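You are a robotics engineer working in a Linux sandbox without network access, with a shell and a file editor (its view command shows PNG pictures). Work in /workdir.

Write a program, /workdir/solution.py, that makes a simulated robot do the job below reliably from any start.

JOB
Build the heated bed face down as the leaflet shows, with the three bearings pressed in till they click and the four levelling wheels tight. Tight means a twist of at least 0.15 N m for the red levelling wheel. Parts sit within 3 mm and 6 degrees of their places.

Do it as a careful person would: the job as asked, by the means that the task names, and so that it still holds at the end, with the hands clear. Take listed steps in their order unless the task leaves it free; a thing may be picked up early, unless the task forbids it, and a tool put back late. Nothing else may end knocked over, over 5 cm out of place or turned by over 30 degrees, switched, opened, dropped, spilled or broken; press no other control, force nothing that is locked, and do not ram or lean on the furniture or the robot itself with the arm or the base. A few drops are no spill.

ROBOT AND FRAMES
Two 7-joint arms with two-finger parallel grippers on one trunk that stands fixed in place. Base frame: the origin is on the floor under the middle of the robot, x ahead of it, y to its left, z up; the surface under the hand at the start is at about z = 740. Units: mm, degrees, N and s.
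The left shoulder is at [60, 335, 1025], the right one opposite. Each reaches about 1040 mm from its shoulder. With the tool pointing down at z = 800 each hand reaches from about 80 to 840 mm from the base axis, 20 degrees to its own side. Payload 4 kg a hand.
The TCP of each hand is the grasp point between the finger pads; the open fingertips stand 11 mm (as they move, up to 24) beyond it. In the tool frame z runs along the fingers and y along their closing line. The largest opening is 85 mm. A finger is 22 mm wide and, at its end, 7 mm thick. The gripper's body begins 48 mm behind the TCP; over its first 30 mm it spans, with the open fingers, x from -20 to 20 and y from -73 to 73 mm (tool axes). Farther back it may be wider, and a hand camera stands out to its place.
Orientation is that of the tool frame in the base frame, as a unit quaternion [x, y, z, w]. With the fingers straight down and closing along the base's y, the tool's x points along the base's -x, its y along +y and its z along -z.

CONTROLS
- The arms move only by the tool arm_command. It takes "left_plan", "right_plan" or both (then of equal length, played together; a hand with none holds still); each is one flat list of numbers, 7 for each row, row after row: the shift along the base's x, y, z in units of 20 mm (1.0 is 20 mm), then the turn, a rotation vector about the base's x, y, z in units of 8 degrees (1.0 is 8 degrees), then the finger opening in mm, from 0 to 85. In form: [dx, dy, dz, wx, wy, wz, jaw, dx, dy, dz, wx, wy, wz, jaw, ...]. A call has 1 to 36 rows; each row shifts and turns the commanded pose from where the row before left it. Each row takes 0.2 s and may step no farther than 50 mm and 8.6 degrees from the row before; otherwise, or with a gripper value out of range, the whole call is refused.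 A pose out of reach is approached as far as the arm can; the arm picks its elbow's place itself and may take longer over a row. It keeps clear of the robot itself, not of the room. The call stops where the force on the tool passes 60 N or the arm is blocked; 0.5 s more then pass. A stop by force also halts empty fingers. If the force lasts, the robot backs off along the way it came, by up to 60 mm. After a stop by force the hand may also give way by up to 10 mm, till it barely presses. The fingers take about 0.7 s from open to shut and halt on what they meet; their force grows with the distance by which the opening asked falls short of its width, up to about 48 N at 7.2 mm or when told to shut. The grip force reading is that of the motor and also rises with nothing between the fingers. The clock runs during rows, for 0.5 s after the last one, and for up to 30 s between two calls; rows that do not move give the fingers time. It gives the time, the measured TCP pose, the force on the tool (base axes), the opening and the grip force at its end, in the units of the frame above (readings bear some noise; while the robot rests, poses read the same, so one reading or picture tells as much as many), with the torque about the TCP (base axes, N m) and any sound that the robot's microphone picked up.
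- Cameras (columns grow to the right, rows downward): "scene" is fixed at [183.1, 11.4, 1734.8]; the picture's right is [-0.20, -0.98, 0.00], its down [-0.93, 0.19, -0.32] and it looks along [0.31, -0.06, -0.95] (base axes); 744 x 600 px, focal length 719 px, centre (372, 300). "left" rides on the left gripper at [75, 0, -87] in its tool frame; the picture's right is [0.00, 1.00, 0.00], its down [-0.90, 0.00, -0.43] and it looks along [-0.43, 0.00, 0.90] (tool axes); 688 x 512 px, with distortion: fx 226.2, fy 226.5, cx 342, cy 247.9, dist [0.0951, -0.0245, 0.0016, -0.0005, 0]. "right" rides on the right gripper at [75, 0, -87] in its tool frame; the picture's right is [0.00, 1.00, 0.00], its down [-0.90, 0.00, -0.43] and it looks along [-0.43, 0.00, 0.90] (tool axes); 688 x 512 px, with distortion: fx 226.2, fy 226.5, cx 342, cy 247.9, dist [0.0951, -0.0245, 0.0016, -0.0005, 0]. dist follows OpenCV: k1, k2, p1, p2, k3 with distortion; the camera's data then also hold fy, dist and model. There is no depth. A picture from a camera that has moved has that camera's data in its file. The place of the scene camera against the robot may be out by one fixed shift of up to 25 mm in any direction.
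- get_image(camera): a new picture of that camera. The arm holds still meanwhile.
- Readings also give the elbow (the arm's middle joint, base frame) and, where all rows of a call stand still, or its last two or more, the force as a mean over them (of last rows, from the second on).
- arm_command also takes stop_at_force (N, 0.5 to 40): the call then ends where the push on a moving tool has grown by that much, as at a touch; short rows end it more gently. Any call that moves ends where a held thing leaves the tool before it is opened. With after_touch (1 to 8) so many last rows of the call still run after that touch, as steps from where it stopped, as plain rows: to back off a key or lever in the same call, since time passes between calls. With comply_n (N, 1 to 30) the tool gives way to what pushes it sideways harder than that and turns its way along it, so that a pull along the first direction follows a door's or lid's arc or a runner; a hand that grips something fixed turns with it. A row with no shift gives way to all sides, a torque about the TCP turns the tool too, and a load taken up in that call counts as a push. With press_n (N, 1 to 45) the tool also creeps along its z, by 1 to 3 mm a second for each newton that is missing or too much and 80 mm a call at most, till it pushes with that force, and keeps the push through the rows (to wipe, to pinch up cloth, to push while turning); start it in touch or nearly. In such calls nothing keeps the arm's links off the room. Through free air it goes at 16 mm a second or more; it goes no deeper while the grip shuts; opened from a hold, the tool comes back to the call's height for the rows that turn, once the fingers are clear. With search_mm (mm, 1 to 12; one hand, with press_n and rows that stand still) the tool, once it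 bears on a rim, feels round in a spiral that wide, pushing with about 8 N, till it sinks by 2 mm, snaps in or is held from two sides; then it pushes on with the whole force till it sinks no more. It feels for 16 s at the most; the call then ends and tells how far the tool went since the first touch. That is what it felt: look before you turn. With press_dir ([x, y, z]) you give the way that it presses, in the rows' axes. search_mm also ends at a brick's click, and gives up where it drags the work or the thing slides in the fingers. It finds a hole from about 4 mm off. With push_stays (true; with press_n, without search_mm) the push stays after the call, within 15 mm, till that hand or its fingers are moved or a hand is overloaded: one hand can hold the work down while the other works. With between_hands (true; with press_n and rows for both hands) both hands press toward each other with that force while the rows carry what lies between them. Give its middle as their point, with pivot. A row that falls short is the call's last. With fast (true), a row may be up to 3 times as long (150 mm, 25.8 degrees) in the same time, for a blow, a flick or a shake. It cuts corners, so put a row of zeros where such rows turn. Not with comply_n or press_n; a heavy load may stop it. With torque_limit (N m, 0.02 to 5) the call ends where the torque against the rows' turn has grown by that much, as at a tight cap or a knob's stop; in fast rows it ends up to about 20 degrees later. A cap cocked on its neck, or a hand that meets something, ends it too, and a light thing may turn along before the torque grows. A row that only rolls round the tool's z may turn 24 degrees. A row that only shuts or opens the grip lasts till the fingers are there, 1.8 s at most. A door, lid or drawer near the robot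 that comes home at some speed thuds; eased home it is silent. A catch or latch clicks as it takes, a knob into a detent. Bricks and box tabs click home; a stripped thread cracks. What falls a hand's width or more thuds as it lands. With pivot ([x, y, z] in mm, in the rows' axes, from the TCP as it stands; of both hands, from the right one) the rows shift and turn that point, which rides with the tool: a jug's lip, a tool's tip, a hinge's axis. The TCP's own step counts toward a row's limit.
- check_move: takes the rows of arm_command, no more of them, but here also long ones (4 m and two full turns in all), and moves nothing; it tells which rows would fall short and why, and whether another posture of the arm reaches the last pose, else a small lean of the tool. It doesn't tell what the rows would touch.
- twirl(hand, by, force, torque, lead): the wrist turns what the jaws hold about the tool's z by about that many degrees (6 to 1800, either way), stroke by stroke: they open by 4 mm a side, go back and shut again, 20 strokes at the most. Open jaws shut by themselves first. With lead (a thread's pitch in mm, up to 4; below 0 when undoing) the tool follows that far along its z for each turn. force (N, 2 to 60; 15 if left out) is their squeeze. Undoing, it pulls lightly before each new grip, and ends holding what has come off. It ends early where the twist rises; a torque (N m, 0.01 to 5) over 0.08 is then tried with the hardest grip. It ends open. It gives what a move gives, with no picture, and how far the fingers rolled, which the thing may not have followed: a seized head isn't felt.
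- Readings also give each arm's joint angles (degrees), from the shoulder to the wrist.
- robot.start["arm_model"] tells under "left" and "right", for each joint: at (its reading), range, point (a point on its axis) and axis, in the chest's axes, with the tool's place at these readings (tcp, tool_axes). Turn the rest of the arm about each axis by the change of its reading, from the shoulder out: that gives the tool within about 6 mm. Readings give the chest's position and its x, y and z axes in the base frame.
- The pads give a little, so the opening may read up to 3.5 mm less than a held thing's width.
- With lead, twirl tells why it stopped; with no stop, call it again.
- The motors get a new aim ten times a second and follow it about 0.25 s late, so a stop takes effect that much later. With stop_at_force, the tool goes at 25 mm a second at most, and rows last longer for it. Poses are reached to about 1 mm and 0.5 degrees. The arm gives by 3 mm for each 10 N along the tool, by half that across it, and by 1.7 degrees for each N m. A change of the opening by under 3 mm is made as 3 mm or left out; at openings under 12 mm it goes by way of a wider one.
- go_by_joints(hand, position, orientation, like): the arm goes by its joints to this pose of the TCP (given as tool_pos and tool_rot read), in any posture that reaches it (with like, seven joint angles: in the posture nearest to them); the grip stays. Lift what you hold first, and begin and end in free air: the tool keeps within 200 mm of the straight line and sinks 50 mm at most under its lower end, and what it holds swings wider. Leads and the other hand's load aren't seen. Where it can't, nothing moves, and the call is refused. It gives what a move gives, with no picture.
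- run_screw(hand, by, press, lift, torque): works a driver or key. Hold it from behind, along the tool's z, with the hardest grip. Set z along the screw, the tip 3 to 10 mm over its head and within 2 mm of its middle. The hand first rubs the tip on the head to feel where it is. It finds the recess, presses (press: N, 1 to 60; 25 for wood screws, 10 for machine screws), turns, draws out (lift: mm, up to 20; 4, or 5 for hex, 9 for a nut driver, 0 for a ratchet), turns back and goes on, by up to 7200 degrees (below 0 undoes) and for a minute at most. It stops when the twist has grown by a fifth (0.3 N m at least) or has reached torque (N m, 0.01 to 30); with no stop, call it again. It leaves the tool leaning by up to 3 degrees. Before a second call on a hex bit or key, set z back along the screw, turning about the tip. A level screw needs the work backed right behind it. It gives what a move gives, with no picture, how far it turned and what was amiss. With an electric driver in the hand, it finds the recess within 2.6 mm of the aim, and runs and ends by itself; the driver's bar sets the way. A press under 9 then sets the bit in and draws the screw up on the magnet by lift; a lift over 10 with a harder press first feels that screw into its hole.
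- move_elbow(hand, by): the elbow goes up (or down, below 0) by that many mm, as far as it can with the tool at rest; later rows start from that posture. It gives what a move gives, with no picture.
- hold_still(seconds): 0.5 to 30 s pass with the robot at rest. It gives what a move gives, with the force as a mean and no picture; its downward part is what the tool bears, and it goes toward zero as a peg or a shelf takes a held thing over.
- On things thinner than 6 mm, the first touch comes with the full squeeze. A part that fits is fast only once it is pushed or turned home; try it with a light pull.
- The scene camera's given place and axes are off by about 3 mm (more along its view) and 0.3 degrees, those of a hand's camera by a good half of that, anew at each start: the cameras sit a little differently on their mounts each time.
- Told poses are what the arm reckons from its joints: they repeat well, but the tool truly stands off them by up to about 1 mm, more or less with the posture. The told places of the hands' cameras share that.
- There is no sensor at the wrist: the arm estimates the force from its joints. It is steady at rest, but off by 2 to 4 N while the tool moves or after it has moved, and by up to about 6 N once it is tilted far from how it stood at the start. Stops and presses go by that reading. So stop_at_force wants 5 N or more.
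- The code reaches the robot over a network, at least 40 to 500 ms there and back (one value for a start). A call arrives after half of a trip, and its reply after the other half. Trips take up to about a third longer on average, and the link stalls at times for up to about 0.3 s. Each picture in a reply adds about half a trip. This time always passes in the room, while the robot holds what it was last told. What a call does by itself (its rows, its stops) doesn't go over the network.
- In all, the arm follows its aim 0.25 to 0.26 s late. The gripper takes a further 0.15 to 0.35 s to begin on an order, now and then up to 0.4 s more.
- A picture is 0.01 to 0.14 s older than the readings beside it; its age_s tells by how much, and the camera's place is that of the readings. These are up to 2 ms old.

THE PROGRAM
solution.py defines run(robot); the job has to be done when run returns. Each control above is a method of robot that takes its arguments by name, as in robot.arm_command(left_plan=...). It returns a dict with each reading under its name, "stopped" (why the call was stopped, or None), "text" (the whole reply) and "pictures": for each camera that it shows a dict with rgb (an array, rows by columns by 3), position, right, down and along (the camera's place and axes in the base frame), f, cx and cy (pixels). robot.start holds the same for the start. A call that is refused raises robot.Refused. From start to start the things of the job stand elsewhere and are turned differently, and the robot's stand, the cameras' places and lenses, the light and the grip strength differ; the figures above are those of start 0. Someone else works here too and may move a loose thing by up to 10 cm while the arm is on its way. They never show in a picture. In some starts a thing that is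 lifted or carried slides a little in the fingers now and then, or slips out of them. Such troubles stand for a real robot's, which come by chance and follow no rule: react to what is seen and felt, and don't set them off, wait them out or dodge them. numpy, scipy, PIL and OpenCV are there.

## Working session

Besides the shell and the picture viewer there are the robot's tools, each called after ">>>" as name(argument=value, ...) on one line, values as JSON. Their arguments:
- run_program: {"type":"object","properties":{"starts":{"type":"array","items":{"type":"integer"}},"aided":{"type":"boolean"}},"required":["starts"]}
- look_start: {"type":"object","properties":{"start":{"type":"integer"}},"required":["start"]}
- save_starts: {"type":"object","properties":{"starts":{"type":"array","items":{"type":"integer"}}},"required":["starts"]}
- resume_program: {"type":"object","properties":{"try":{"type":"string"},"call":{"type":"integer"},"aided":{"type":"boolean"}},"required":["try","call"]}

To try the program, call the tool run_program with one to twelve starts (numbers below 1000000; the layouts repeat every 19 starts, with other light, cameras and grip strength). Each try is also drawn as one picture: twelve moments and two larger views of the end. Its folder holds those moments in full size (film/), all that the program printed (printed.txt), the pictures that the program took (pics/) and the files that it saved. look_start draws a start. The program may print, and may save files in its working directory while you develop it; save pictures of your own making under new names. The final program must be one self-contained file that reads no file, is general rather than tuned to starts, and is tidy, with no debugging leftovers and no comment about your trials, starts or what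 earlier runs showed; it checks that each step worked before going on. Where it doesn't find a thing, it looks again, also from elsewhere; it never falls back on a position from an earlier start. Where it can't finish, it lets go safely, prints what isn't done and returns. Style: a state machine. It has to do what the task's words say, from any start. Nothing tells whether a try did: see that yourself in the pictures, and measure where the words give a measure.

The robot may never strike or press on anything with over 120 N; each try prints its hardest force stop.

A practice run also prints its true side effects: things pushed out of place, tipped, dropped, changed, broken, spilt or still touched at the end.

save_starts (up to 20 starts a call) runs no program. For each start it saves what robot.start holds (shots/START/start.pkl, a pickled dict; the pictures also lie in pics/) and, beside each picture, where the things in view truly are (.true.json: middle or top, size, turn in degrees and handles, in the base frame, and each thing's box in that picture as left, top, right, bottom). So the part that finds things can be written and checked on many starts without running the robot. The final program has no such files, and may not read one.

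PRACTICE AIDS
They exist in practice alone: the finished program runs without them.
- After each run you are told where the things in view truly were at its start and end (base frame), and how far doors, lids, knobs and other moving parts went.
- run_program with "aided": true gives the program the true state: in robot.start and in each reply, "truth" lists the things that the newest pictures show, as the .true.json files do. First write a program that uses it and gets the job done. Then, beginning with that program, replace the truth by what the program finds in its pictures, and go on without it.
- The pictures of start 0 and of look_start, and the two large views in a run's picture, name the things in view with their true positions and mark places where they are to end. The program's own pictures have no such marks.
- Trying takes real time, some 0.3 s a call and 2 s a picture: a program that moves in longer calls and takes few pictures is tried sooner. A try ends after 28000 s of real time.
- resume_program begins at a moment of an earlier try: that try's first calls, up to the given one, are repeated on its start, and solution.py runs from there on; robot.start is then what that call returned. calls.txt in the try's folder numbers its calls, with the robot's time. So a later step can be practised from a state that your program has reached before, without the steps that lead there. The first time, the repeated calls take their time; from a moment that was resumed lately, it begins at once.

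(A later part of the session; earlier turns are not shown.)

```bash
cd /workdir/runs; grep -v "^    rest" 022_start46/dbg.txt | sed -n '/#162 look/,/#177/p' | cut -c1-330; grep -v "^    rest" 022_start46/dbg.txt | sed -n '/#360 look/,/#368/p' | cut -c1-300; echo; grep -v "^    rest" 022_start45/dbg.txt | grep -B12 -A14 -m1 "MOVED levelling" | cut -c1-250
```

```text
  #162 look right
LOCATE long spacer 0 [ 564.44 -287.1   749.57] match 0.62 [([728.0, -89.0, 749.0], -121.0, 0), ([563.0, -287.0, 749.0], 89.0, 0), ([538.0, 156.0, 752.0], -117.0, 0)]
== retrieve call 162 t=288.4
== stack_spacers call 162 t=288.4
PICK long spacer right [ 563.7  -287.13  740.  ] grasp 270 0 0 0
  #164 look right
  found long spacer [ 563.8  -286.83  740.  ] shift [ 0.11  0.3  -0.  ] yaw -31.5
  #166 t=300.4 arm_command {'stop_at_force': 10} r [563.7, -286.9, 786.3] F [0.7, 0.4, 2.5] T [-0.09, 0.37, 0.26] w 30.4 | stopped in row 7 (right hand): the force on the tool changed by as much as was asked; the commanded pose now lies on the row's line, as far along as the tool got
SETBACK the long spacer cannot be reached round
== recover call 167 t=301.8
== retrieve call 167 t=301.8
  #170 look right
  #172 look right
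  #174 look right
  #176 look right
LOCATE long spacer 110 [ 563.8  -286.83  740.  ] match 0.82 [([728.0, -89.0, 749.0], -121.0, 0), ([563.0, -287.0, 749.0], 89.0, 0), ([538.0, 156.0, 752.0], -117.0, 0)]
  #178 look right
  #180 look right
  #182 look right
  #184 look right
LOCATE long spacer 0 [ 563.88 -286.94  748.44] match 0.78 [([728.0, -89.0, 749.0], -121.0, 0), ([563.0, -287.0, 749.0], 89.0, 0), ([538.0, 156.0, 752.0], -117.0, 0)]
== retrieve call 184 t=324.9
== stack_spacers call 184 t=324.9
PICK long spacer right [ 563.69 -287.1   740.  ] grasp 270 0 0 0
  #186 look right
  found long spacer [ 563.71 -286.84  740.  ] shift [ 0.01  0.26 -0.  ] yaw 0.0
  #188 t=337.7 arm_command {'stop_at_force': 10} r [563.6, -286.9, 784.7] F [0.1, 0.5, 2.6] T [-0.1, 0.03, 0.32] w 30.4 | stopped in row 8 (right hand): the force on the tool changed by as much as was asked; the commanded pose now lies on the row's line, as far along as the tool got
SETBACK the long spacer cannot be reached round
== recover call 189 t=339.0
== retrieve call 189 t=339.0
  #192 look right
  #194 look right
  #196 look right
  #198 look right
LOCATE long spacer 110 [ 563.71 -286.84  740.  ] match 0.82 [([728.0, -89.0, 749.0], -121.0, 0), ([563.0, -287.0, 749.0], 89.0, 0), ([538.0, 156.0, 752.0], -117.0, 0)]
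  #200 look right
  #202 look right
  #204 look right
  #206 look right
LOCATE long spacer 0 [ 563.78 -286.94  748.09] match 0.82 [([728.0, -89.0, 749.0], -121.0, 0), ([563.0, -287.0, 749.0], 89.0, 0), ([538.0, 156.0, 752.0], -117.0, 0)]
== retrieve call 206 t=358.5
== stack_spacers call 206 t=358.5
PICK long spacer right [ 563.75 -287.21  740.  ] grasp 270 0 0 0
  #208 look right
  found long spacer [ 563.84 -286.89  740.  ] shift [ 0.09  0.32 -0.  ] yaw -18.0
  #210 t=370.8 arm_command {'stop_at_force': 10} r [563.8, -286.7, 783.3] F [-0.7, 0.9, 2.6] T [-0.13, 0.02, 0.15] w 30.4 | stopped in row 8 (right hand): the force on the tool changed by as much as was asked; the commanded pose now lies on the row's line, as far along as the tool got
SETBACK the long spacer cannot be reached round
== recover call 211 t=372.1
== retrieve call 211 t=372.1
  #214 look right
  #216 look right
  #218 look right
  #220 look right
LOCATE long spacer 110 [ 563.84 -286.89  740.  ] match 0.83 [([728.0, -89.0, 749.0], -121.0, 0), ([563.0, -287.0, 749.0], 89.0, 0), ([538.0, 156.0, 752.0], -117.0, 0)]
  #222 look right
  #224 look right
  #226 look right
  #228 look right
LOCATE long spacer 0 [ 563.81 -286.86  748.07] match 0.85 [([728.0, -89.0, 749.0], -121.0, 0), ([563.0, -287.0, 749.0], 89.0, 0), ([538.0, 156.0, 752.0], -117.0, 0)]
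== retrieve call 228 t=391.6
== stack_spacers call 228 t=391.6
PICK long spacer right [ 563.67 -287.05  740.  ] grasp 270 0 0 0
  #230 look right
  found long spacer [ 563.9  -287.36  740.  ] shift [ 0.23 -0.31 -0.  ] yaw 18.0
  #232 t=405.3 arm_command {'stop_at_force': 10} r [564.1, -287.3, 782.5] F [-0.7, 1.3, 3.3] T [-0.2, -0.17, 0.26] w 30.4 | stopped in row 8 (right hand): the force on the tool changed by as much as was asked; the commanded pose now lies on the row's line, as far along as the tool got
SETBACK the long spacer cannot be reached round
== recover call 233 t=406.6
== retrieve call 233 t=406.6
  #236 look right
  #238 look right
  #240 look right
  #242 look right
LOCATE long spacer 110 [ 563.9  -287.36  740.  ] match 0.80 [([728.0, -89.0, 749.0], -121.0, 0), ([563.0, -287.0, 749.0], 89.0, 0), ([538.0, 156.0, 752.0], -117.0, 0)]
  #244 look right
  #246 look right
  #248 look right
  #250 look right
LOCATE long spacer 0 [ 563.86 -286.74  748.51] match 0.78 [([728.0, -89.0, 749.0], -121.0, 0), ([563.0, -287.0, 749.0], 89.0, 0), ([538.0, 156.0, 752.0], -117.0, 0)]
== retrieve call 250 t=429.1
== stack_spacers call 250 t=429.1
PICK long spacer right [ 563.48 -287.14  740.  ] grasp 270 0 0 0
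  #252 look right
  found long spacer [ 563.98 -287.22  740.  ] shift [ 0.5  -0.08 -0.  ] yaw -9.0
  #254 t=442.5 arm_command {'stop_at_force': 10} r [563.2, -287.4, 782.3] F [0.9, 1.0, 2.8] T [-0.23, 0.36, 0.18] w 30.4 | stopped in row 8 (right hand): the force on the tool changed by as much as was asked; the commanded pose now lies on the row's line, as far along as the tool got
SETBACK the long spacer cannot be reached round
== recover call 255 t=443.8
== retrieve call 255 t=443.8
  #258 look right
  #260 look right
  #262 look right
  #264 look right
LOCATE long spacer 110 [ 563.98 -287.22  740.  ] match 0.83 [([728.0, -89.0, 749.0], -121.0, 0), ([563.0, -287.0, 749.0], 89.0, 0), ([538.0, 156.0, 752.0], -117.0, 0)]
  #266 look right
  #268 look right
  #270 look right
  #272 look right
LOCATE long spacer 0 [ 563.71 -286.84  748.25] match 0.78 [([728.0, -89.0, 749.0], -121.0, 0), ([563.0, -287.0, 749.0], 89.0, 0), ([538.0, 156.0, 752.0], -117.0, 0)]
== retrieve call 272 t=465.8
== stack_spacers call 272 t=465.8
PICK long spacer right [ 563.7  -287.04  740.  ] grasp 270 0 0 0
  #274 look right
  found long spacer [ 563.77 -287.09  740.  ] shift [ 0.08 -0.05 -0.  ] yaw -0.0
  #276 t=477.9 arm_command {'stop_at_force': 10} r [564.2, -286.5, 781.2] F [1.3, 0.5, 2.5] T [-0.06, 0.13, 0.35] w 30.4 | stopped in row 8 (right hand): the force on the tool changed by as much as was asked; the commanded pose now lies on the row's line, as far along as the tool got
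SETBACK the long spacer cannot be reached round
== recover call 277 t=479.4
== retrieve call 277 t=479.4
  #280 look right
  #282 look right
  #284 look right
  #286 look right
LOCATE long spacer 110 [ 563.77 -287.09  740.  ] match 0.84 [([728.0, -89.0, 749.0], -121.0, 0), ([563.0, -287.0, 749.0], 89.0, 0), ([538.0, 156.0, 752.0], -117.0, 0)]
  #288 look right
  #290 look right
  #292 look right
  #294 look right
LOCATE long spacer 0 [ 563.79 -287.06  748.18] match 0.81 [([728.0, -89.0, 749.0], -121.0, 0), ([563.0, -287.0, 749.0], 89.0, 0), ([538.0, 156.0, 752.0], -117.0, 0)]
== retrieve call 294 t=499.4
== stack_spacers call 294 t=499.4
PICK long spacer right [ 563.6  -287.03  740.  ] grasp 270 0 0 0
  #296 look right
  found long spacer [ 563.75 -287.29  740.  ] shift [ 0.15 -0.26 -0.  ] yaw 9.0
  #298 t=511.9 arm_command {'stop_at_force': 10} r [563.9, -287.1, 780.4] F [0.4, -0.3, 3.2] T [0.04, 0.29, -0.04] w 30.0 | stopped in row 8 (right hand): the force on the tool changed by as much as was asked; the commanded pose now lies on the row's line, as far along as the tool got
SETBACK the long spacer cannot be reached round
== recover call 299 t=513.3
== retrieve call 299 t=513.3
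  #302 look right
  #304 look right
  #306 look right
  #308 look right
LOCATE long spacer 110 [ 563.75 -287.29  740.  ] match 0.80 [([728.0, -89.0, 749.0], -121.0, 0), ([563.0, -287.0, 749.0], 89.0, 0), ([538.0, 156.0, 752.0], -117.0, 0)]
  #310 look right
  #312 look right
  #314 look right
  #316 look right
LOCATE long spacer 0 [ 563.74 -286.82  748.6 ] match 0.81 [([728.0, -89.0, 749.0], -121.0, 0), ([563.0, -287.0, 749.0], 89.0, 0), ([538.0, 156.0, 752.0], -117.0, 0)]
== retrieve call 316 t=533.1
== stack_spacers call 316 t=533.1
PICK long spacer right [ 563.62 -287.09  740.  ] grasp 270 0 0 0
  #318 look right
  found long spacer [ 563.39 -287.34  740.  ] shift [-0.23 -0.26 -0.  ] yaw -31.5
  #320 t=545.2 arm_command {'stop_at_force': 10} r [563.3, -286.3, 780.2] F [0.4, 0.2, 2.5] T [-0.05, 0.06, 0.19] w 30.0 | stopped in row 8 (right hand): the force on the tool changed by as much as was asked; the commanded pose now lies on the row's line, as far along as the tool got
SETBACK the long spacer cannot be reached round
== recover call 321 t=546.5
== retrieve call 321 t=546.5
  #324 look right
  #326 look right
  #328 look right
  #330 look right
LOCATE long spacer 110 [ 563.39 -287.34  740.  ] match 0.82 [([728.0, -89.0, 749.0], -121.0, 0), ([563.0, -287.0, 749.0], 89.0, 0), ([538.0, 156.0, 752.0], -117.0, 0)]
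  #332 look right
  #334 look right
  #336 look right
  #338 look right
LOCATE long spacer 0 [ 563.84 -286.85  748.03] match 0.81 [([728.0, -89.0, 749.0], -121.0, 0), ([563.0, -287.0, 749.0], 89.0, 0), ([538.0, 156.0, 752.0], -117.0, 0)]
== retrieve call 338 t=566.1
== stack_spacers call 338 t=566.1
PICK long spacer right [ 563.63 -287.17  740.  ] grasp 270 0 0 0
  #340 look right
  found long spacer [ 563.84 -286.85  740.  ] shift [ 0.21  0.32 -0.  ] yaw 18.0
  #342 t=578.7 arm_command {'stop_at_force': 10} r [563.9, -286.6, 776.3] F [1.1, 0.9, 0.5] T [-0.05, 0.15, 0.26] w 30.4 | stopped in row 8 (right hand): the force on the tool changed by as much as was asked; the commanded pose now lies on the row's line, as far along as the tool got
SETBACK the long spacer cannot be reached round
== recover call 343 t=580.3
== retrieve call 343 t=580.3
  #346 look right
  #348 look right
  #350 look right
  #352 look right
LOCATE long spacer 110 [ 563.84 -286.85  740.  ] match 0.82 [([728.0, -89.0, 749.0], -121.0, 0), ([563.0, -287.0, 749.0], 89.0, 0), ([538.0, 156.0, 752.0], -117.0, 0)]
  #354 look right
  #356 look right
  #358 look right
  #360 look right
LOCATE long spacer 0 [ 563.73 -286.78  748.36] match 0.84 [([728.0, -89.0, 749.0], -121.0, 0), ([563.0, -287.0, 749.0], 89.0, 0), ([538.0, 156.0, 752.0], -117.0, 0)]
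== retrieve call 360 t=600.1
== stack_spacers call 360 t=600.1
PICK long spacer right [ 563.67 -287.23  740.  ] grasp 270 0 0 0
  #362 look right
  found long spacer [ 563.68 -287.1   740.  ] shift [ 0.01  0.12 -0.  ] yaw 13.5
  #366 look right
  grip w 14.4 held [ 0.35  0.48 29.36] [-0.05 -0.09 29.36] turn [ 0. -0. -0.] sup 0.98
FIT long spacer [-62. -62.   3.] right
  #370 look right
  slide [-0.   -0.01  0.04] sup 0.87 
  plate [472.2   99.36 740.09] moved [ 1.08 -0.29  0.09] yaw 85.48 -0.01 sup 1.00 183 [0.08 0.05 0.17 0.07]
  #375 t=625.6 arm_command {'stop_at_force': 6} r [529.0, 33.1, 806.8] F [-0.4, -1.0, 2.2] T [0.09, 0.08, 0.36] w 15.6 | stopped in row 6 (right hand): the force on the tool changed by as much as was asked; the commanded pose now lies on the row's line, as far along as the tool got
  probe [0. 0.] miss [ 0.33 -0.09] [0.53 0.01] left 34.56 of 35.0 F [-0.4 -1.   2.2]
  #377 look right
  slide [-0.    0.11  0.06] sup 1.00 
  plate [472.    99.7  739.87] moved [-0.19  0.34 -0.13] yaw 85.55 0.08 sup 1.00 182 [0.08 0.05 0.18 0.07]
  probe [0. 0.] miss [ 0.24 -0.38] [ 0.24 -0.28] left 0.47 of 35.0 F [-1.  -0.5  3.5]
  #387 look right
  plate [472.35  99.77 739.78] moved [ 0.34  0.07 -0.22] yaw 85.68 0.13 sup 1.00 159 [0.07 0.05 0.27 0.08]
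  check [-0.07  0.2   0.  ] skew 0.0 sup 0.80 match 0.78
== stack_spacers call 387 t=639.4
PICK short spacer left [371.28 294.81 740.  ] grasp 180 0 0 0
  #390 look left
  found short spacer [375.43 296.99 740.  ] shift [ 4.15  2.18 -0.  ] yaw -0.0
  #394 look left
  grip w 13.6 held [ 0.54 -0.19 27.59] [ 0.67 -0.07 27.59] turn [-0.  0. -0.] sup 0.69
FIT short spacer [-62.  62.   7.] left
  #398 look left
  slide [-0.    0.01 -0.  ] sup 0.58 
  plate [471.61 100.04 740.01] moved [-0.74  0.26  0.01] yaw 85.70 0.02 sup 0.99 195 [0.11 0.06 0.14 0.08]
  probe [0. 0.] miss [-0.58  0.02] [ 0.12 -0.08] left -0.05 of 31.0 F [ 0.6 -0.7  0.6]
  #408 look left
  plate [471.57 100.07 740.33] moved [-0.04  0.03  0.33] yaw 85.80 0.09 sup 0.99 145 [0.07 0.07 0.17 0.09]
  check [-0.09  0.15  0.  ] skew 0.0 sup 0.61 match 0.39
== stack_spacers call 408 t=675.1
PICK long spacer right [728.11 -88.93 740.  ] grasp 0 -10 0 0
  #411 look right
  found long spacer [729.03 -89.26 740.  ] shift [ 0.92 -0.32 -0.  ] yaw -0.0
  spot cost 0.18919905122116767
PUT DOWN long spacer [696.04 -90.15 769.74] -0.11504727152993155 [ -0.01 -10.21   0.  ]
  #419 t=700.0 arm_command {'stop_at_force': 6} r [695.7, -89.9, 769.6] F [0.4, -0.6, 3.2] T [-0.12, 0.17, 0.23] w 14.0 | stopped in row 6 (right hand): the force on the tool changed by as much as was asked; the commanded pose now lies on the row's line, as far along as the tool got
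  down [ 0.43 -0.16 -0.  ] [1.2, 71.7, -57.5, 61.2, 65.6, 66.7, 125.0]
== stack_spacers call 421 t=702.9
PICK long spacer right [700.43 -90.16 740.  ] grasp 0 0 0 0
  #423 look right
  found long spacer [700.32 -89.95 740.  ] shift [-0.11  0.21 -0.  ] yaw -0.0
  #427 look right
  grip w 14.0 held [-0.16  0.09 29.64] [-0.4  -0.03 29.64] turn [ 0. -0. -0.] sup 0.94
FIT long spacer [62. 62.  3.] right
  #429 t=717.3 arm_command {} r [551.4, 34.7, 821.8] F [1.2, -1.1, 1.4] T [0.42, 0.23, 0.19] w 6.8 | stopped in row 16 (right hand): the held thing left the tool; the commanded pose is now the measured one
SETBACK the long spacer slipped out of the fingers
== recover call 430 t=719.4
== retrieve call 430 t=719.4
  #432 look right
  #434 look right
  #436 look right
  #438 look right
  plate [471.91 100.09 739.89] moved [ 0.34  0.02 -0.11] yaw 85.73 -0.06 sup 0.99 162 [0.65 0.32 0.83 0.15]
  plate [471.97  99.79 739.63] moved [ 0.4  -0.28 -0.37] yaw 85.82 0.03 sup 0.99 178 [0.31 0.25 0.9  0.14]
LOCATE long spacer 110 [551.98  33.93 740.  ] match 0.68 [([620.0, 37.0, 747.0], 74.0, 90), ([529.0, 33.0, 752.0], 131.0, 0), ([538.0, 157.0, 752.0], -116.0, 0)]
  #440 look right
  #442 look right
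  #444 look right
  #446 look right
LOCATE long spacer 0 [620.52  37.53 747.42] match 0.66 [([620.0, 37.0, 747.0], 74.0, 90), ([529.0, 33.0, 752.0], 131.0, 0), ([538.0, 157.0, 752.0], -116.0, 0)]
PICK long spacer right [620.72  37.17 740.  ] grasp 180 -20 -4.0 0.0
  spot cost 0.8148858253909675
PUT DOWN long spacer [617.62  15.92 768.52] -60.0 [47.63 27.5  -0.  ]
  #455 t=759.5 arm_command {'stop_at_force': 6} r [616.3, 16.6, 768.5] F [0.0, 0.1, 2.8] T [-0.13, -0.28, 0.2] w 13.6 | stopped in row 6 (right hand): the force on the tool changed by as much as was asked; the commanded pose now lies on the row's line, as far along as the tool got
  down [-0.55  0.39  0.09] [-3.5, 93.8, -74.8, 35.3, 23.8, 82.1, 99.2]
== retrieve call 457 t=762.1
  #459 look right
  #461 look right
  #463 look right
  #465 look right
  plate [471.43 100.24 739.72] moved [-0.53  0.45 -0.28] yaw 85.78 -0.05 sup 0.99 133 [0.82 0.42 0.92 0.17]
  plate [471.98  99.69 739.7 ] moved [ 0.02 -0.09 -0.3 ] yaw 85.82 -0.00 sup 0.98 164 [0.5  0.2  0.91 0.16]
LOCATE long spacer 110 [605.73  37.1  740.  ] match 0.78 [([609.0, 28.0, 749.0], 53.0, 0), ([529.0, 33.0, 752.0], 131.0, 0), ([538.0, 157.0, 752.0], -116.0, 0)]
< truncated lines 252-581 >
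...3.0, 752.0], 131.0, 0), ([538.0, 157.0, 752.0], -116.0, 0)]
== retrieve call 473 t=783.3
== stack_spacers call 473 t=783.3
PICK long spacer right [609.84  28.25 740.  ] grasp 210 0 0 0
  #475 look right
  found long spacer [610.09  28.2  740.  ] shift [ 0.25 -0.05 -0.  ] yaw 27.0
  #479 look right
  grip w 13.6 held [-0.12 -0.05 29.35] [ 0.03 -0.06 29.35] turn [ 0. -0. -0.] sup 0.96
FIT long spacer [62. 62.  3.] right
  #483 look right
  slide [-0.   -0.02 -1.31] sup 0.88 
  plate [472.15  99.34 739.72] moved [ 0.17 -0.35 -0.28] yaw 85.79 -0.03 sup 1.00 182 [0.08 0.05 0.17 0.07]
  probe [0. 0.] miss [0.21 0.17] [-0.19 -0.03] left 0.10 of 35.0 F [1.7 1.9 2.5]
  #493 look right
  plate [472.21  99.54 739.97] moved [ 0.06  0.2  -0.03] yaw 85.80 0.01 sup 1.00 156 [0.07 0.05 0.28 0.08]
  check [-0.23  0.05  0.  ] skew 0.0 sup 0.59 match 0.71
== stack_spacers call 493 t=810.7
== lower_carriage call 493 t=810.7
PICK carriage left [635.53 375.64 740.  ] grasp -90 0 0 0
  #496 look left
  found carriage [639.23 376.67 740.  ] shift [3.7  1.03 0.  ] yaw -163.4
  #500 look left
  grip w 28.0 held [-0.14 -0.26 28.88] [ 0.35 -0.07 28.88] turn [-0.    0.    0.19] sup 0.66
FIT carriage [ 0.  0. 21.] left
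  #504 look left
  slide [ 0.01 -0.03  0.16] sup 0.65 
  plate [471.36 100.03 740.44] moved [-0.85  0.49  0.44] yaw 85.88 0.08 sup 1.00 123 [0.07 0.09 0.29 0.08]
  probe [0. 0.] miss [0.24 0.19] [-0.06  0.19] left -0.12 of 17.0 F [ 0.4 -0.2  0.4]
  #511 look left
  plate [471.65  99.92 740.15] moved [ 0.29 -0.11  0.15] yaw 85.78 -0.10 sup 1.00 168 [0.08 0.08 0.29 0.08]
  check [ 0.13  0.45 -0.  ] skew 0.2 sup 0.77 match 0.96
== lower_carriage call 511 t=847.7
== press_bearings call 511 t=847.7
PICK bearing left [489.78 261.32 744.5 ] grasp -90 0 0 0
  #513 look left
  found bearing [488.98 260.93 744.5 ] shift [-0.8  -0.38  0.  ] yaw 91.5
FIT bearing [  0. -26.  27.] left
  #520 look left
  plate [471.62 100.04 739.89] moved [-0.03  0.12 -0.11] yaw 85.75 -0.03 sup 1.00 147 [0.05 0.07 0.24 0.06]
  carriage [ 0.09  0.59 21.15] -0.2549723442648997 0.7527386541471048 481
  probe [0. 0.] miss [-0.02 -0.17] [-0.02 -0.27] left 0.33 of 7.0 F [-1.   0.1  2. ]
  #529 look left
  plate [472.02  99.99 739.88] moved [ 0.4  -0.05 -0.12] yaw 85.75 0.00 sup 1.00 128 [0.15 0.06 0.45 0.09]
  tips touch [ 0.09 -0.53 -0.12]
  #533 t=877.4 arm_command {'press_n': 36} l [498.4, 96.8, 805.3] F [-4.9, 4.0, 43.9] T [0.46, 0.62, 0.03] w 0.0 | heard: snap
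  press 36 [ 0.19 -0.93 -0.42] [-4.9  4.  43.9]
  clicked True
== press_bearings call 535 t=880.0
PICK bearing left [486.43 360.9  744.5 ] grasp 90 0 0 0
  #537 look left
  found bearing [486.74 361.28 744.5 ] shift [0.31 0.38 0.  ] yaw 91.5
FIT bearing [-23.  26.  27.] left
  #544 look left
  plate [472.27  99.88 739.94] moved [ 0.24 -0.11 -0.06] yaw 85.71 -0.05 sup 1.00 156 [0.05 0.08 0.24 0.06]
  carriage [-0.09 -0.31 21.21] -0.09627896685515225 0.4976 311
  probe [0. 0.] miss [0.03 0.65] [-0.47  0.15] left 0.56 of 7.0 F [ 0.3 -1.2  2. ]
  #554 look left
  plate [472.56  99.76 740.08] moved [ 0.29 -0.12  0.08] yaw 85.81 0.11 sup 0.99 138 [0.13 0.06 0.2  0.09]
  tips touch [0.26 0.34 0.04]
  #558 t=915.6 arm_command {'press_n': 36} l [445.6, 78.5, 805.6] F [-6.2, 2.9, 38.5] T [0.47, 0.16, 0.01] w 0.0 | heard: snap
  press 36 [ 0.46  0.04 -0.16] [-6.2  2.9 38.5]
  clicked True
== press_bearings call 560 t=918.1
PICK bearing left [488.06 311.3  744.5 ] grasp 90 0 0 0
  #562 look left
  found bearing [487.94 311.01 744.5 ] shift [-0.12 -0.29 -0.  ] yaw 91.5
FIT bearing [23. 26. 27.] left
  #569 look left
  plate [472.84  99.55 739.66] moved [ 0.28 -0.21 -0.34] yaw 85.88 0.07 sup 0.99 155 [0.05 0.08 0.25 0.06]
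  carriage [-0.01 -0.66 21.3 ] -0.2070402003824654 0.5498392282958199 342
  probe [0. 0.] miss [-0.83 -0.63] [-0.83 -0.63] left -0.13 of 7.0 F [-0.5 -0.8  0.5]
  #579 look left
  plate [473.83  99.31 740.01] moved [ 0.99 -0.24  0.01] yaw 85.82 -0.06 sup 1.00 131 [0.13 0.06 0.24 0.09]
  tips touch [-0.2  -0.18 -0.01]
  #583 t=947.7 arm_command {'press_n': 36} l [449.5, 123.8, 805.5] F [-6.9, 1.3, 36.9] T [0.5, 0.35, 0.03] w 0.0 | heard: snap
  press 36 [-0.2  -0.18 -0.21] [-6.9  1.3 36.9]
  clicked True
== press_bearings call 585 t=950.3
== start_wheels call 585 t=950.3
PICK levelling wheel left [453.95 -48.71 740.  ] grasp 180 0 0 0
  #587 look left
  found levelling wheel [453.59 -48.1  740.  ] shift [-0.36  0.61  0.  ] yaw -0.0
  #591 look left
  grip w 42.0 held [-0.19  0.17 25.96] [-1.17 -0.14 25.96] turn [ 0.  0. -0.] sup 0.64
FIT levelling wheel [ 62. -62.  27.] left
  #595 look left
  slide [-0.01  0.16  0.38] sup 0.89 
  plate [473.73  99.24 740.  ] moved [-0.11 -0.07 -0.  ] yaw 85.87 0.05 sup 1.00 115 [0.11 0.1  0.38 0.08]
  probe [0. 0.] miss [ 0.75 -0.11] [ 0.25 -0.31] left 0.22 of 11.0 F [-0.5 -1.5  1.6]
  #605 look left
  plate [473.2   98.93 740.04] moved [-0.53 -0.31  0.04] yaw 85.77 -0.10 sup 1.00 118 [0.13 0.11 0.95 0.09]
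  check [-0.12  0.02  0.  ] skew 0.0 sup 0.99 match 0.97
== start_wheels call 605 t=978.3
PICK levelling wheel left [419.37 241.29 740.  ] grasp 135 0 0 0
  #607 look left
  found levelling wheel [419.5  241.26 740.  ] shift [ 0.14 -0.03 -0.  ] yaw -30.2
  #611 look left
  grip w 41.6 held [-0.63 -0.16 25.  ] [-0.95  0.02 25.  ] turn [0. 0. 0.] sup 0.77
FIT levelling wheel [62. 62. 27.] left
  #615 look left
  slide [-0.02 -0.   -0.07] sup 0.82 
  plate [473.2   99.28 740.  ] moved [0.   0.34 0.  ] yaw 85.73 -0.04 sup 1.00 107 [0.11 0.11 0.38 0.09]
  probe [0. 0.] miss [ 0.12 -0.16] [ 0.42 -0.16] left 0.42 of 11.0 F [-0.5  0.2  1. ]
  #622 look left
  plate [473.59  98.88 740.05] moved [ 0.39 -0.4   0.05] yaw 85.58 -0.14 sup 1.00 115 [0.11 0.13 0.96 0.1 ]
  check [-0.24 -0.14 -0.  ] skew 0.0 sup 1.00 match 0.96
== start_wheels call 622 t=1003.6
PICK levelling wheel left [596.01 -96.89 740.  ] grasp 135 0 0 0
  #624 look left
  found levelling wheel [595.37 -95.86 740.  ] shift [-0.65  1.03 -0.  ] yaw -0.0
  #628 look left
  grip w 40.8 held [-0.09  0.37 26.05] [-0.68 -0.1  26.05] turn [ 0. -0. -0.] sup 0.86
FIT levelling wheel [-62.  62.  27.] left
  #632 look left
  slide [-0.01 -0.19  0.17] sup 0.80 
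  plate [473.48  98.77 740.19] moved [-0.11 -0.11  0.19] yaw 85.53 -0.06 sup 1.00 122 [0.09 0.06 0.15 0.08]
  probe [0. 0.] miss [-0.43 -1.02] [-0.33 -0.52] left 0.21 of 11.0 F [ 0.4 -2.7  0.1]
  #642 look left
  plate [473.56  98.6  740.01] moved [ 0.07 -0.17  0.01] yaw 85.66 0.14 sup 1.00 108 [0.14 0.09 0.96 0.11]
  check [-0.01 -0.32 -0.  ] skew 0.0 sup 0.98 match 0.96
== start_wheels call 642 t=1030.0
PICK levelling wheel left [ 491.05 -183.2   740.  ] grasp 270 0 0 0
  #644 look left
  found levelling wheel [ 490.66 -183.8   740.  ] shift [-0.38 -0.6  -0.  ] yaw 0.0
  #648 look left
  grip w 40.8 held [ 0.21  0.36 25.67] [-0.18 -0.07 25.67] turn [ 0. -0.  0.] sup 0.76
FIT levelling wheel [-62. -62.  27.] left
  #652 look left
  slide [-0.01 -0.13  3.97] sup 0.85 TAKEN
  plate [473.73  98.4  739.98] moved [ 0.17 -0.2  -0.02] yaw 85.65 -0.01 sup 0.99 115 [0.06 0.13 0.18 0.11]
  probe [0. 0.] miss [-0.15 -0.05] [ 0.35 -0.35] left 0.25 of 11.0 F [ 0.9 -1.7 -0.7]
  #659 look left
  plate [473.63  98.55 739.91] moved [-0.1   0.15 -0.09] yaw 85.68 0.03 sup 1.00 117 [0.06 0.1  0.21 0.11]
  check [-0.39 -0.13 -0.  ] skew 0.0 sup 0.90 match 0.95
== start_wheels call 659 t=1052.9
== clamp_bracket call 659 t=1052.9
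  holding cost 0.0
  #661 look left
  plate [473.68  98.88 739.6 ] moved [ 0.05  0.32 -0.4 ] yaw 85.70 0.02 sup 1.00 169 [0.06 0.07 0.27 0.07]
HOLD left (0, 0, 90, 30) [479.09 170.99 766.96] 175.70393664763003
  #664 t=1064.3 arm_command {'stop_at_force': 6} l [479.2, 170.9, 765.7] F [-0.9, -0.1, 1.1] T [-0.06, -0.16, 0.07] w 0.0 | stopped in row 12 (left hand): the force on the tool changed by as much as was asked; the commanded pose now lies on the row's line, as far along as the tool got
  touch [ 0.04  0.11 -1.2 ]
  #665 t=1066.0 arm_command {'press_n': 11, 'push_stays': True} l [479.2, 171.1, 764.3] F [-4.2, 0.1, 11.9] T [-0.02, -0.31, 0.16] w 0.0 | 
  #667 look right
TURN [-62.  62.  27.] right [ 0.67 -0.66  0.  ] 0.9885057471264368
  #675 t=1085.3 arm_command {'torque_limit': 0.3} r [407.0, 40.9, 794.0] F [0.7, 0.0, 4.5] T [-0.18, 0.16, 0.19] w 42.0 | 
  stroke 319 [0.7 0.  4.5] 0.19
  #683 t=1102.3 arm_command {'torque_limit': 0.3} r [407.8, 41.5, 793.9] F [-1.7, -2.7, 1.5] T [0.36, -0.01, 0.03] w 40.4 | 
  stroke 319 [-1.7 -2.7  1.5] 0.03
  #691 t=1118.8 arm_command {'torque_limit': 0.3} r [407.5, 41.0, 793.4] F [-0.7, -0.5, 4.7] T [-0.02, 0.22, 0.15] w 42.0 | 
  stroke 319 [-0.7 -0.5  4.7] 0.15
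  #696 t=1131.1 arm_command {'torque_limit': 0.3} r [407.4, 41.7, 794.4] F [1.7, 0.9, 1.2] T [-0.17, 0.16, -0.02] w 40.4 | stopped in row 9 (right hand): the torque grew by the amount asked; the commanded pose is now the measured one
  stroke 185 [1.7 0.9 1.2] -0.02
    twist 0.28
    twist 0.54
  pulled 0.54 0.34
  #710 look right
  plate [474.67  98.42 740.8 ] moved [ 0.99 -0.46  0.8 ] yaw 85.53 -0.18 sup 1.00 91 [0.32 0.14 0.48 0.16]
  bracket 0 -0.8119643774871861 [-0.25  0.23 -0.02] 0.9465648854961832 124 0.45878039932692627 [86.0, 85.0]
== tighten_wheels call 710 t=1148.5
  holding cost -1.0
  #712 look right
TURN [-62. -62.  27.] right [ 0.14 -0.24  0.  ] 1.0
  #720 t=1167.3 arm_command {'torque_limit': 0.3} r [530.9, 31.7, 793.0] F [-0.5, -0.9, 1.2] T [-0.02, 0.11, 0.31] w 40.8 | 
  stroke 319 [-0.5 -0.9  1.2] 0.31
  #725 t=1177.5 arm_command {'torque_limit': 0.3} r [530.7, 31.9, 794.8] F [-0.3, -0.7, 0.6] T [-0.08, 0.14, 0.13] w 41.6 | stopped in row 2 (right hand): the torque grew by the amount asked; the commanded pose is now the measured one
  stroke 24 [-0.3 -0.7  0.6] 0.13
    twist -0.13
    twist -0.09
    twist -0.06
    twist -0.1
    twist 0.03
    twist 0.05
    twist -0.06
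    twist -0.2
  pulled -0.2 0.0
  #741 t=1196.2 arm_command {'torque_limit': 0.3} r [531.2, 31.5, 794.6] F [1.2, 0.4, 0.4] T [-0.19, 0.09, 0.22] w 41.6 | stopped in row 3 (right hand): the torque grew by the amount asked; the commanded pose is now the measured one
  stroke 84 [1.2 0.4 0.4] 0.22
    twist -0.04
    twist 0.09
    twist 0.17
    twist 0.17
    twist 0.15
    twist 0.23
    twist 0.13
    twist 0.21
  pulled 0.21 0.0
  #760 t=1219.9 arm_command {'torque_limit': 0.3} r [530.6, 31.1, 794.0] F [-0.7, 0.2, 2.9] T [-0.23, 0.3, 0.25] w 41.6 | stopped in row 5 (right hand): the torque grew by the amount asked; the commanded pose is now the measured one
  stroke 146 [-0.7  0.2  2.9] 0.25
    twist -0.04
    twist -0.01
    twist -0.08
    twist -0.07
    twist -0.06
    twist -0.09
    twist 0.01
    twist -0.06
  pulled -0.06 -0.05
  #779 t=1247.3 arm_command {'torque_limit': 0.3} r [530.1, 31.6, 793.7] F [-1.6, -0.8, 2.8] T [0.04, 0.16, 0.16] w 41.6 | 
  stroke 367 [-1.6 -0.8  2.8] 0.16
  #787 t=1265.3 arm_command {'torque_limit': 0.3} r [531.7, 30.3, 793.6] F [1.3, 0.7, 0.5] T [-0.41, 0.35, 0.35] w 41.6 | stopped in row 12 (right hand): the torque grew by the amount asked; the commanded pose is now the measured one
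  stroke 250 [1.3 0.7 0.5] 0.35
    twist 0.53
  pulled 0.53 0.45
== tighten_wheels call 797 t=1279.3
  holding cost 0.0
  #804 look right
  plate [474.96  98.36 739.9 ] moved [ 0.29 -0.05 -0.1 ] yaw 85.15 -0.37 sup 1.00 167 [0.06 0.07 0.27 0.08]
HOLD right (180, 0, 90, 30) [468.85  26.31 766.96] -4.847997461474748
  #807 t=1304.5 arm_command {'stop_at_force': 6} r [467.9, 27.2, 765.7] F [-1.0, -1.1, 3.6] T [-0.2, -0.23, 0.31] w 0.0 | stopped in row 12 (right hand): the force on the tool changed by as much as was asked; the commanded pose now lies on the row's line, as far along as the tool got
  touch [-0.17  0.54 -1.1 ]
  #808 t=1306.2 arm_command {'press_n': 11, 'push_stays': True} r [468.0, 27.2, 764.9] F [-3.2, -4.5, 13.7] T [-0.14, -0.14, 0.35] w 0.0 | 
  #811 look left
TURN [62. 62. 27.] left [-0.16  0.26 -0.  ] 0.8963414634146342
  #818 t=1330.3 arm_command {'torque_limit': 0.3} l [417.8, 166.4, 793.6] F [-1.8, -0.1, 2.2] T [0.22, 0.04, -0.06] w 42.0 | 
  stroke 319 [-1.8 -0.1  2.2] -0.06
  #826 t=1346.6 arm_command {'torque_limit': 0.3} l [418.5, 166.2, 793.8] F [-3.0, 4.3, 2.8] T [0.04, 0.32, 0.09] w 40.8 | 
  stroke 319 [-3.   4.3  2.8] 0.09
  #831 t=1362.2 arm_command {'torque_limit': 0.3} l [417.7, 166.0, 793.4] F [0.5, -1.3, 3.3] T [0.36, 0.42, -0.12] w 41.6 | 
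  stroke 319 [ 0.5 -1.3  3.3] -0.12
  #839 t=1377.0 arm_command {'torque_limit': 0.3} l [417.8, 166.1, 794.1] F [0.1, 0.4, 1.0] T [0.4, 0.21, -0.15] w 40.4 | stopped in row 7 (left hand): the torque grew by the amount asked; the commanded pose is now the measured one
  stroke 146 [0.1 0.4 1. ] -0.15
    twist 0.34
    twist 0.48
  pulled 0.48 0.35
== tighten_wheels call 848 t=1389.5
  holding cost -1.0
  #851 look left
TURN [ 62. -62.  27.] left [-0.38  3.07  0.  ] 0.9715909090909091
  #857 t=1404.9 arm_command {'torque_limit': 0.3} l [542.8, 157.5, 793.5] F [2.6, 0.1, 0.4] T [0.31, 0.26, -0.11] w 40.8 | 
  stroke 319 [2.6 0.1 0.4] -0.11
  #865 t=1421.3 arm_command {'torque_limit': 0.3} l [542.4, 158.0, 793.4] F [-1.6, 0.6, -0.2] T [0.35, -0.05, 0.14] w 41.6 | 
  stroke 319 [-1.6  0.6 -0.2] 0.14
  #873 t=1439.9 arm_command {'torque_limit': 0.3} l [543.0, 158.0, 793.6] F [0.1, 0.4, 1.5] T [0.21, 0.27, -0.01] w 41.6 | 
  stroke 319 [0.1 0.4 1.5] -0.01
  #878 t=1451.2 arm_command {'torque_limit': 0.3} l [541.7, 158.6, 794.3] F [-0.2, 0.0, -0.7] T [0.45, 0.16, -0.27] w 40.8 | stopped in row 7 (left hand): the torque grew by the amount asked; the commanded pose is now the measured one
  stroke 127 [-0.2  0.  -0.7] -0.27
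    twist 0.33
    twist 0.39
  pulled 0.39 0.36
== tighten_wheels call 887 t=1462.3

  #374 look right
  slide [-0.01 -0.08  0.35] sup 0.84 
  plate [597.54  42.59 740.28] moved [-0.38 -0.07  0.28] yaw -96.17 0.05 sup 1.00 117 [0.1  0.11 0.41 0.09]
  probe [0. 0.] miss [0.26 0.87] [-0.14 -0.23] left 0.02 of 11.0 F [0.  1.  0.4]
  #384 look right
  plate [597.84  42.73 740.18] moved [0.29 0.14 0.18] yaw -96.18 -0.01 sup 0.99 120 [0.16 0.11 0.96 0.09]
  check [0.12 0.14 0.  ] skew 0.0 sup 0.97 match 0.97
== start_wheels call 384 t=646.5
PICK levelling wheel right [ 411.73 -285.5   740.  ] grasp 255 0 0 0
  #386 look right
  #388 look right
  found levelling wheel [ 412.06 -283.83  740.  ] shift [ 0.33  1.67 -0.  ] yaw 0.0
MOVED levelling wheel
== empty_hands call 388 t=653.1
== retrieve call 388 t=653.1
== start_wheels call 388 t=653.1
PICK levelling wheel right [ 412.06 -283.83  740.  ] grasp 255 0 0 0
  #390 look right
  #392 look right
  found levelling wheel [ 412.09 -284.14  740.  ] shift [ 0.03 -0.3  -0.  ] yaw 0.0
MOVED levelling wheel
== empty_hands call 392 t=659.4
== retrieve call 392 t=659.4
== start_wheels call 392 t=659.4
PICK levelling wheel right [ 412.09 -284.14  740.  ] grasp 255 0 0 0
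  #394 look right
  #396 look right
```

```bash
cd /workdir/runs; grep -v "^    rest" 022_start43/dbg.txt | grep -B22 -m1 "SETBACK the bearing" | cut -c1-300; echo; grep -v "^    rest" 022_start43/dbg.txt | grep -B16 -A3 "SETBACK the fingers\|SETBACK the wheel" | cut -c1-260;  echo; grep -v "^    rest" 022_start41/dbg.txt | grep -B12 -A22 "SETBACK the short" | cut -c1-220
```

```text
  tips touch [ 0.06  0.36 -0.43]
  #347 t=543.8 arm_command {'press_n': 36} l [582.5, -81.2, 805.0] F [-8.7, 5.2, 38.0] T [0.54, -0.25, 0.06] w 0.0 | heard: snap
  press 36 [ 0.16  0.06 -0.73] [-8.7  5.2 38. ]
  clicked True
== press_bearings call 349 t=545.9
PICK bearing left [550.89 103.   744.5 ] grasp 90 0 0 0
  #351 look left
  found bearing [550.75 103.16 744.5 ] shift [-0.14  0.16 -0.  ] yaw 108.8
FIT bearing [-23.  26.  27.] left
  #358 look left
  plate [586.24 -55.49 740.35] moved [ 0.76 -0.28  0.35] yaw -6.42 0.07 sup 1.00 155 [0.08 0.05 0.25 0.06]
  carriage [-0.25  0.43 21.39] -0.023968262727322553 0.7100977198697068 436
  probe [0. 0.] miss [0.44 0.53] [ 1.04 -0.07] left 2.09 of 7.0 F [-0.5 -0.1  4.5]
  #368 look left
  plate [586.18 -55.45 739.88] moved [-0.07  0.04 -0.12] yaw -6.49 -0.07 sup 1.00 132 [0.07 0.13 0.28 0.1 ]
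  #371 t=574.2 arm_command {'stop_at_force': 6} l [566.1, -26.9, 807.6] F [0.2, -0.9, 1.7] T [0.26, -0.09, 0.2] w 0.0 | stopped in row 6 (left hand): the force on the tool changed by as much as was asked; the commanded pose now lies on the row's line, as far along as the tool got
  tips touch [0.04 0.29 1.88]
  #372 t=576.0 arm_command {'press_n': 36} l [566.0, -26.9, 807.1] F [-9.0, 5.0, 36.2] T [0.31, -0.15, 0.12] w 0.0 | 
  press 36 [-0.06  0.29  1.38] [-9.   5.  36.2]
  #373 t=577.8 arm_command {'press_n': 45} l [566.7, -27.4, 806.8] F [-10.8, 6.6, 47.3] T [0.31, -0.13, 0.1] w 0.0 | 
  press 45 [ 0.64 -0.21  1.08] [-10.8   6.6  47.3]
  clicked False
SETBACK the bearing does not sit in its place

    twist 0.17
    twist 0.08
    twist 0.04
  pulled 0.04 0.1
  #615 t=908.1 arm_command {'torque_limit': 0.3} l [534.6, 13.1, 794.3] F [-0.5, -3.2, 0.1] T [0.11, 0.02, -0.17] w 40.7 | stopped in row 2 (left hand): the torque grew by the amount asked; the commanded pose is now the measured one
  stroke 68 [-0.5 -3.2  0.1] -0.17
    twist 0.09
    twist 0.23
    twist 0.24
    twist -0.05
    twist 0.02
    twist 0.07
  #628 t=922.2 arm_command {} l [533.4, 12.1, 795.0] F [0.5, -2.6, 0.2] T [0.22, -0.06, 0.16] w 24.4 | stopped in row 1 (left hand): the held thing left the tool; the commanded pose is now the measured one
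    twist 0.02
    twist 0.08
  pulled 0.08 0.0
SETBACK the fingers did not close on the wheel
== recover call 632 t=926.6
== look_again call 635 t=936.9
  #639 look left
--
    twist 0.25
    twist 0.34
    twist 0.18
  pulled 0.18 0.14
  #746 t=1081.0 arm_command {'torque_limit': 0.3} l [548.4, 37.8, 794.2] F [0.6, -1.4, 0.7] T [-0.09, 0.11, -0.03] w 40.5 | stopped in row 2 (left hand): the torque grew by the amount asked; the commanded pose is now the measured one
  stroke 70 [ 0.6 -1.4  0.7] -0.03
    twist -0.18
    twist -0.21
    twist 0.08
    twist 0.06
    twist 0.17
  #760 t=1095.7 arm_command {} l [547.8, 38.2, 795.0] F [-0.8, 0.6, 0.4] T [-0.02, -0.2, 0.06] w 33.6 | heard: pop / stopped in row 1 (left hand): the held thing left the tool; the commanded pose is now the measured one
    twist -0.02
    twist -0.16
    twist 0.08
  pulled 0.08 0.18
SETBACK the fingers did not close on the wheel
== recover call 765 t=1101.6
== look_again call 768 t=1112.1
  #772 look left
--
  pulled 0.23 0.33
  #982 t=1446.8 arm_command {'torque_limit': 0.3} r [629.2, -99.8, 793.7] F [-2.2, 1.0, 0.4] T [-0.06, 0.0, -0.06] w 41.2 | stopped in row 2 (right hand): the torque grew by the amount asked; the commanded pose is now the measured one
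  stroke 68 [-2.2  1.   0.4] -0.06
    twist 0.17
    twist 0.19
    twist 0.24
    twist -0.01
    twist -0.22
    twist 0.23
    twist 0.25
    twist 0.34
  pulled 0.34 0.54
== tighten_wheels call 999 t=1463.4
  holding cost -1.0
  #1002 look right
TURN [-62. -62.  27.] right [-4.37  7.15  0.  ] 0.9943181818181818
SETBACK the wheel is not where it was
== recover call 1002 t=1467.4
== look_again call 1004 t=1472.1
  #1007 look left

  #206 look right
  found short spacer [689.66 -59.6  740.  ] shift [-0.33  0.02 -0.  ] yaw -0.0
  #210 look right
  grip w 13.7 held [-0.15 -0.11 28.1 ] [-0.3   0.05 28.1 ] turn [-0. -0.  0.] sup 0.81
FIT short spacer [-62.  62.   7.] right
  #214 look right
  slide [-0.    0.01  0.07] sup 0.67 
  plate [545.99  18.62 739.95] moved [ 0.08  0.08 -0.05] yaw 160.39 -0.03 sup 1.00 204 [0.06 0.09 0.14 0.07]
  probe [0. 0.] miss [-0.7  -0.64] [-0.3  -0.24] left -0.46 of 31.0 F [ 0.3 -1.  -1. ]
  #224 look right
  plate [546.08  18.52 739.64] moved [ 0.08 -0.1  -0.36] yaw 160.45 0.05 sup 1.00 162 [0.07 0.07 0.17 0.1 ]
  check [0.17 0.52 0.  ] skew 0.0 sup 0.46 match 0.19
SETBACK the short spacer does not sit in its place
== recover call 225 t=351.6
== retrieve call 225 t=351.6
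  #227 look right
  #229 look right
  #231 look right
  #233 look right
  plate [545.97  18.38 740.  ] moved [-0.1  -0.13 -0.  ] yaw 160.38 -0.06 sup 1.00 170 [0.52 0.25 0.84 0.12]
  plate [545.88  18.99 739.75] moved [-0.09  0.6  -0.25] yaw 160.45 0.07 sup 1.00 180 [0.11 0.12 0.63 0.12]
LOCATE short spacer 110 [583.75 -60.66 740.  ] match 0.27 [([583.0, -60.0, 754.0], -114.0, 0)]
  #235 look right
  #237 look right
  #239 look right
  #241 look right
  plate [545.84  18.51 739.83] moved [-0.04 -0.48 -0.17] yaw 160.38 -0.08 sup 0.97 146 [0.19 0.15 0.28 0.09]
  plate [546.18  18.57 739.92] moved [ 0.34  0.06 -0.08] yaw 160.41 0.03 sup 1.00 246 [0.05 0.05 0.18 0.06]
LOCATE short spacer 0 [582.42 -61.36 762.36] match 0.33 [([583.0, -60.0, 754.0], -114.0, 0)]
== retrieve call 241 t=369.5
== stack_spacers call 241 t=369.5
== lower_carriage call 241 t=369.5
PICK carriage left [660.25 306.71 740.  ] grasp 90 0 0 0
  #244 look left
  found carriage [661.89 307.57 740.  ] shift [ 1.63  0.85 -0.  ] yaw 33.1
```

```bash
cd /workdir/runs; for r in 022*; do awk -v r=$r '/^FIT bearing/{s=" "; on=1} on&&/probe/{match($0,/left [-0-9.]+/); s=s" "substr($0,RSTART+5,RLENGTH-5)} on&&/  press /{s=s" P"$2} on&&/tips touch/{s=s" T"$NF} on&&/clicked/{printf "%s %s |", s, $2; on=0} END{print ""}' $r/dbg.txt; done; for r in 019* 021* 022*; do awk '/^FIT short/{on=1} on&&/  check/{printf "%s/%s ", $(NF-2), $NF; on=0}' $r/dbg.txt; done; echo; grep -v "^    rest\|twist" 022_start43/dbg.txt | sed -n '/== clamp_bracket/,/#632/p' | cut -c1-200 | head -48
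```

```text
  1.27 T-0.27] P36 True |  -0.19 T-0.39] P36 True |  0.76 T-0.17] P36 True |
  -0.10 T0.04] P36 True |  1.90 T-0.03] P36 True |  -0.26 T-0.16] P36 True |
  -0.08 T-0.47] P36 True |  1.13 T-0.38] P36 True |  -0.06 T-0.58] P36 True |
  -0.18 T-0.19] P36 True |  -0.01 T-0.08] P36 True |  0.60 T-0.17] P36 True |
  0.83 T-0.22] P36 True |  0.13 T-0.19] P36 True |  0.00 T0.12] P36 True |
  -0.06 T-0.43] P36 True |  2.09 T1.88] P36 P45 False |  2.48 T-0.21] P36 True |  1.66 T-0.53] P36 True |
  -0.96 T-0.03] P36 True |  0.01 T-0.18] P36 True |  -0.09 T-0.41] P36 True |
  2.73 T0.38] P36 True |  0.98 T] P36 True |  1.45 T0.16] P36 True |
  0.33 T-0.12] P36 True |  0.56 T0.04] P36 True |  -0.13 T-0.01] P36 True |
  -0.17 T0.07] P36 True |  2.14 T0.31] P36 True |  1.97 T0.11] P36 True |
0.64/0.46 0.41/0.24 0.67/0.66 0.54/0.50 0.57/0.33 0.75/0.59 0.70/0.43 0.71/0.46 0.67/0.53 0.57/0.45 0.70/0.50 0.74/0.77 0.66/0.54 0.65/0.50 0.59/0.37 0.46/0.19 0.68/0.54 0.73/0.50 0.78/0.44 0.75/0.50 0.61/0.39 0.58/0.46 
== clamp_bracket call 517 t=770.3
  holding cost 0.0
  #519 look right
  plate [586.93 -55.29 739.59] moved [ 0.08  0.01 -0.41] yaw -6.75 0.01 sup 1.00 173 [0.06 0.07 0.23 0.08]
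HOLD right (270, 0, 90, 30) [ 578.42 -127.1   766.96] -6.75257096776312
  #522 t=778.6 arm_command {'stop_at_force': 6} r [579.6, -127.6, 765.1] F [0.4, 0.8, 2.1] T [-0.1, 0.06, -0.11] w 0.0 | stopped in row 12 (right hand): the force on the tool changed by as much as was
  touch [ 0.48 -0.21 -1.93]
  #523 t=780.2 arm_command {'press_n': 11, 'push_stays': True} r [579.7, -127.8, 764.1] F [-1.7, -1.3, 11.3] T [-0.13, 0.21, -0.12] w 0.0 | 
  #526 look left
TURN [-62.  62.  27.] left [ 1.98 -0.47 -0.  ] 0.9488636363636364
  #534 t=802.5 arm_command {'torque_limit': 0.3} l [534.5, 13.7, 793.8] F [-2.6, 1.0, 1.7] T [0.29, -0.09, 0.19] w 40.5 | 
  stroke 319 [-2.6  1.   1.7] 0.19
  #539 t=816.7 arm_command {'torque_limit': 0.3} l [534.4, 13.4, 793.9] F [-1.0, 1.2, 1.6] T [0.21, 0.21, 0.01] w 40.7 | 
  stroke 319 [-1.   1.2  1.6] 0.01
  #544 t=827.3 arm_command {'torque_limit': 0.3} l [534.3, 13.6, 794.1] F [0.9, -0.6, 0.3] T [0.19, 0.0, 0.11] w 41.6 | stopped in row 4 (left hand): the torque grew by the amount asked; the commanded
  stroke 62 [ 0.9 -0.6  0.3] 0.11
  pulled -0.01 -0.01
  #563 t=850.6 arm_command {'torque_limit': 0.3} l [534.6, 13.6, 794.1] F [0.1, -0.7, 0.8] T [0.17, -0.17, 0.13] w 41.2 | stopped in row 8 (left hand): the torque grew by the amount asked; the command
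  stroke 207 [ 0.1 -0.7  0.8] 0.13
  pulled 0.07 0.01
  #582 t=873.8 arm_command {'torque_limit': 0.3} l [537.1, 15.4, 793.6] F [-0.5, 0.2, 0.2] T [0.13, 0.06, -0.04] w 40.7 | stopped in row 9 (left hand): the torque grew by the amount asked; the command
  stroke 234 [-0.5  0.2  0.2] -0.04
  pulled 0.39 0.1
  #596 t=889.9 arm_command {'torque_limit': 0.3} l [534.1, 12.9, 794.5] F [-3.0, -1.3, 0.1] T [0.29, -0.31, -0.13] w 40.7 | stopped in row 1 (left hand): the torque grew by the amount asked; the comma
  stroke 27 [-3.  -1.3  0.1] -0.13
  pulled 0.04 0.1
  #615 t=908.1 arm_command {'torque_limit': 0.3} l [534.6, 13.1, 794.3] F [-0.5, -3.2, 0.1] T [0.11, 0.02, -0.17] w 40.7 | stopped in row 2 (left hand): the torque grew by the amount asked; the comman
  stroke 68 [-0.5 -3.2  0.1] -0.17
  #628 t=922.2 arm_command {} l [533.4, 12.1, 795.0] F [0.5, -2.6, 0.2] T [0.22, -0.06, 0.16] w 24.4 | stopped in row 1 (left hand): the held thing left the tool; the commanded pose is now the measure
  pulled 0.08 0.0
SETBACK the fingers did not close on the wheel
== recover call 632 t=926.6
== look_again call 635 t=936.9
  #639 look left
  #641 look left
  #644 look right
  #646 look right
  plate [592.54 -56.61 739.79] moved [ 5.61 -1.32 -0.21] yaw -12.80 -6.05 sup 0.46 55 [0.53 0.98 0.95 0.43]
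  plate [596.77 -37.57 739.47] moved [ 9.84 17.72 -0.53] yaw -12.48 -5.73 sup 1.00 119 [0.51 0.72 0.93 0.3 ]
  plate [596.77 -37.58 739.47] moved [ 9.84 17.71 -0.53] yaw -12.48 -5.73 sup 1.00 120 [0.51 0.72 0.93 0.29]
  plate [596.76 -37.57 739.47] moved [ 9.84 17.72 -0.53] yaw -12.48 -5.72 sup 1.00 118 [0.52 0.72 0.93 0.3 ]
  plate [596.77 -37.58 739.46] moved [ 9.84 17.71 -0.54] yaw -12.47 -5.72 sup 1.00 120 [0.51 0.72 0.93 0.29]
  plate [591.82 -58.57 739.64] moved [ 4.89 -3.28 -0.36] yaw -11.79 -5.04 sup 0.53 63 [0.22 0.76 0.83 0.42]
  plate [596.62 -37.37 739.43] moved [ 9.7  17.92 -0.57] yaw -12.43 -5.68 sup 1.00 133 [0.15 0.46 0.63 0.2 ]
  plate [596.62 -37.36 739.44] moved [ 9.7  17.92 -0.56] yaw -12.44 -5.68 sup 1.00 131 [0.15 0.47 0.64 0.2 ]
  plate [601.5  -14.72 739.78] moved [14.58 40.57 -0.22] yaw -12.29 -5.54 sup 0.42 63 [0.29 0.7  0.71 0.42]
  plate [596.62 -37.36 739.44] moved [ 9.7  17.93 -0.56] yaw -12.43 -5.68 sup 1.00 131 [0.15 0.47 0.64 0.2 ]
STOCK [] [('bearing tray', [536.0, 157.0])]
```

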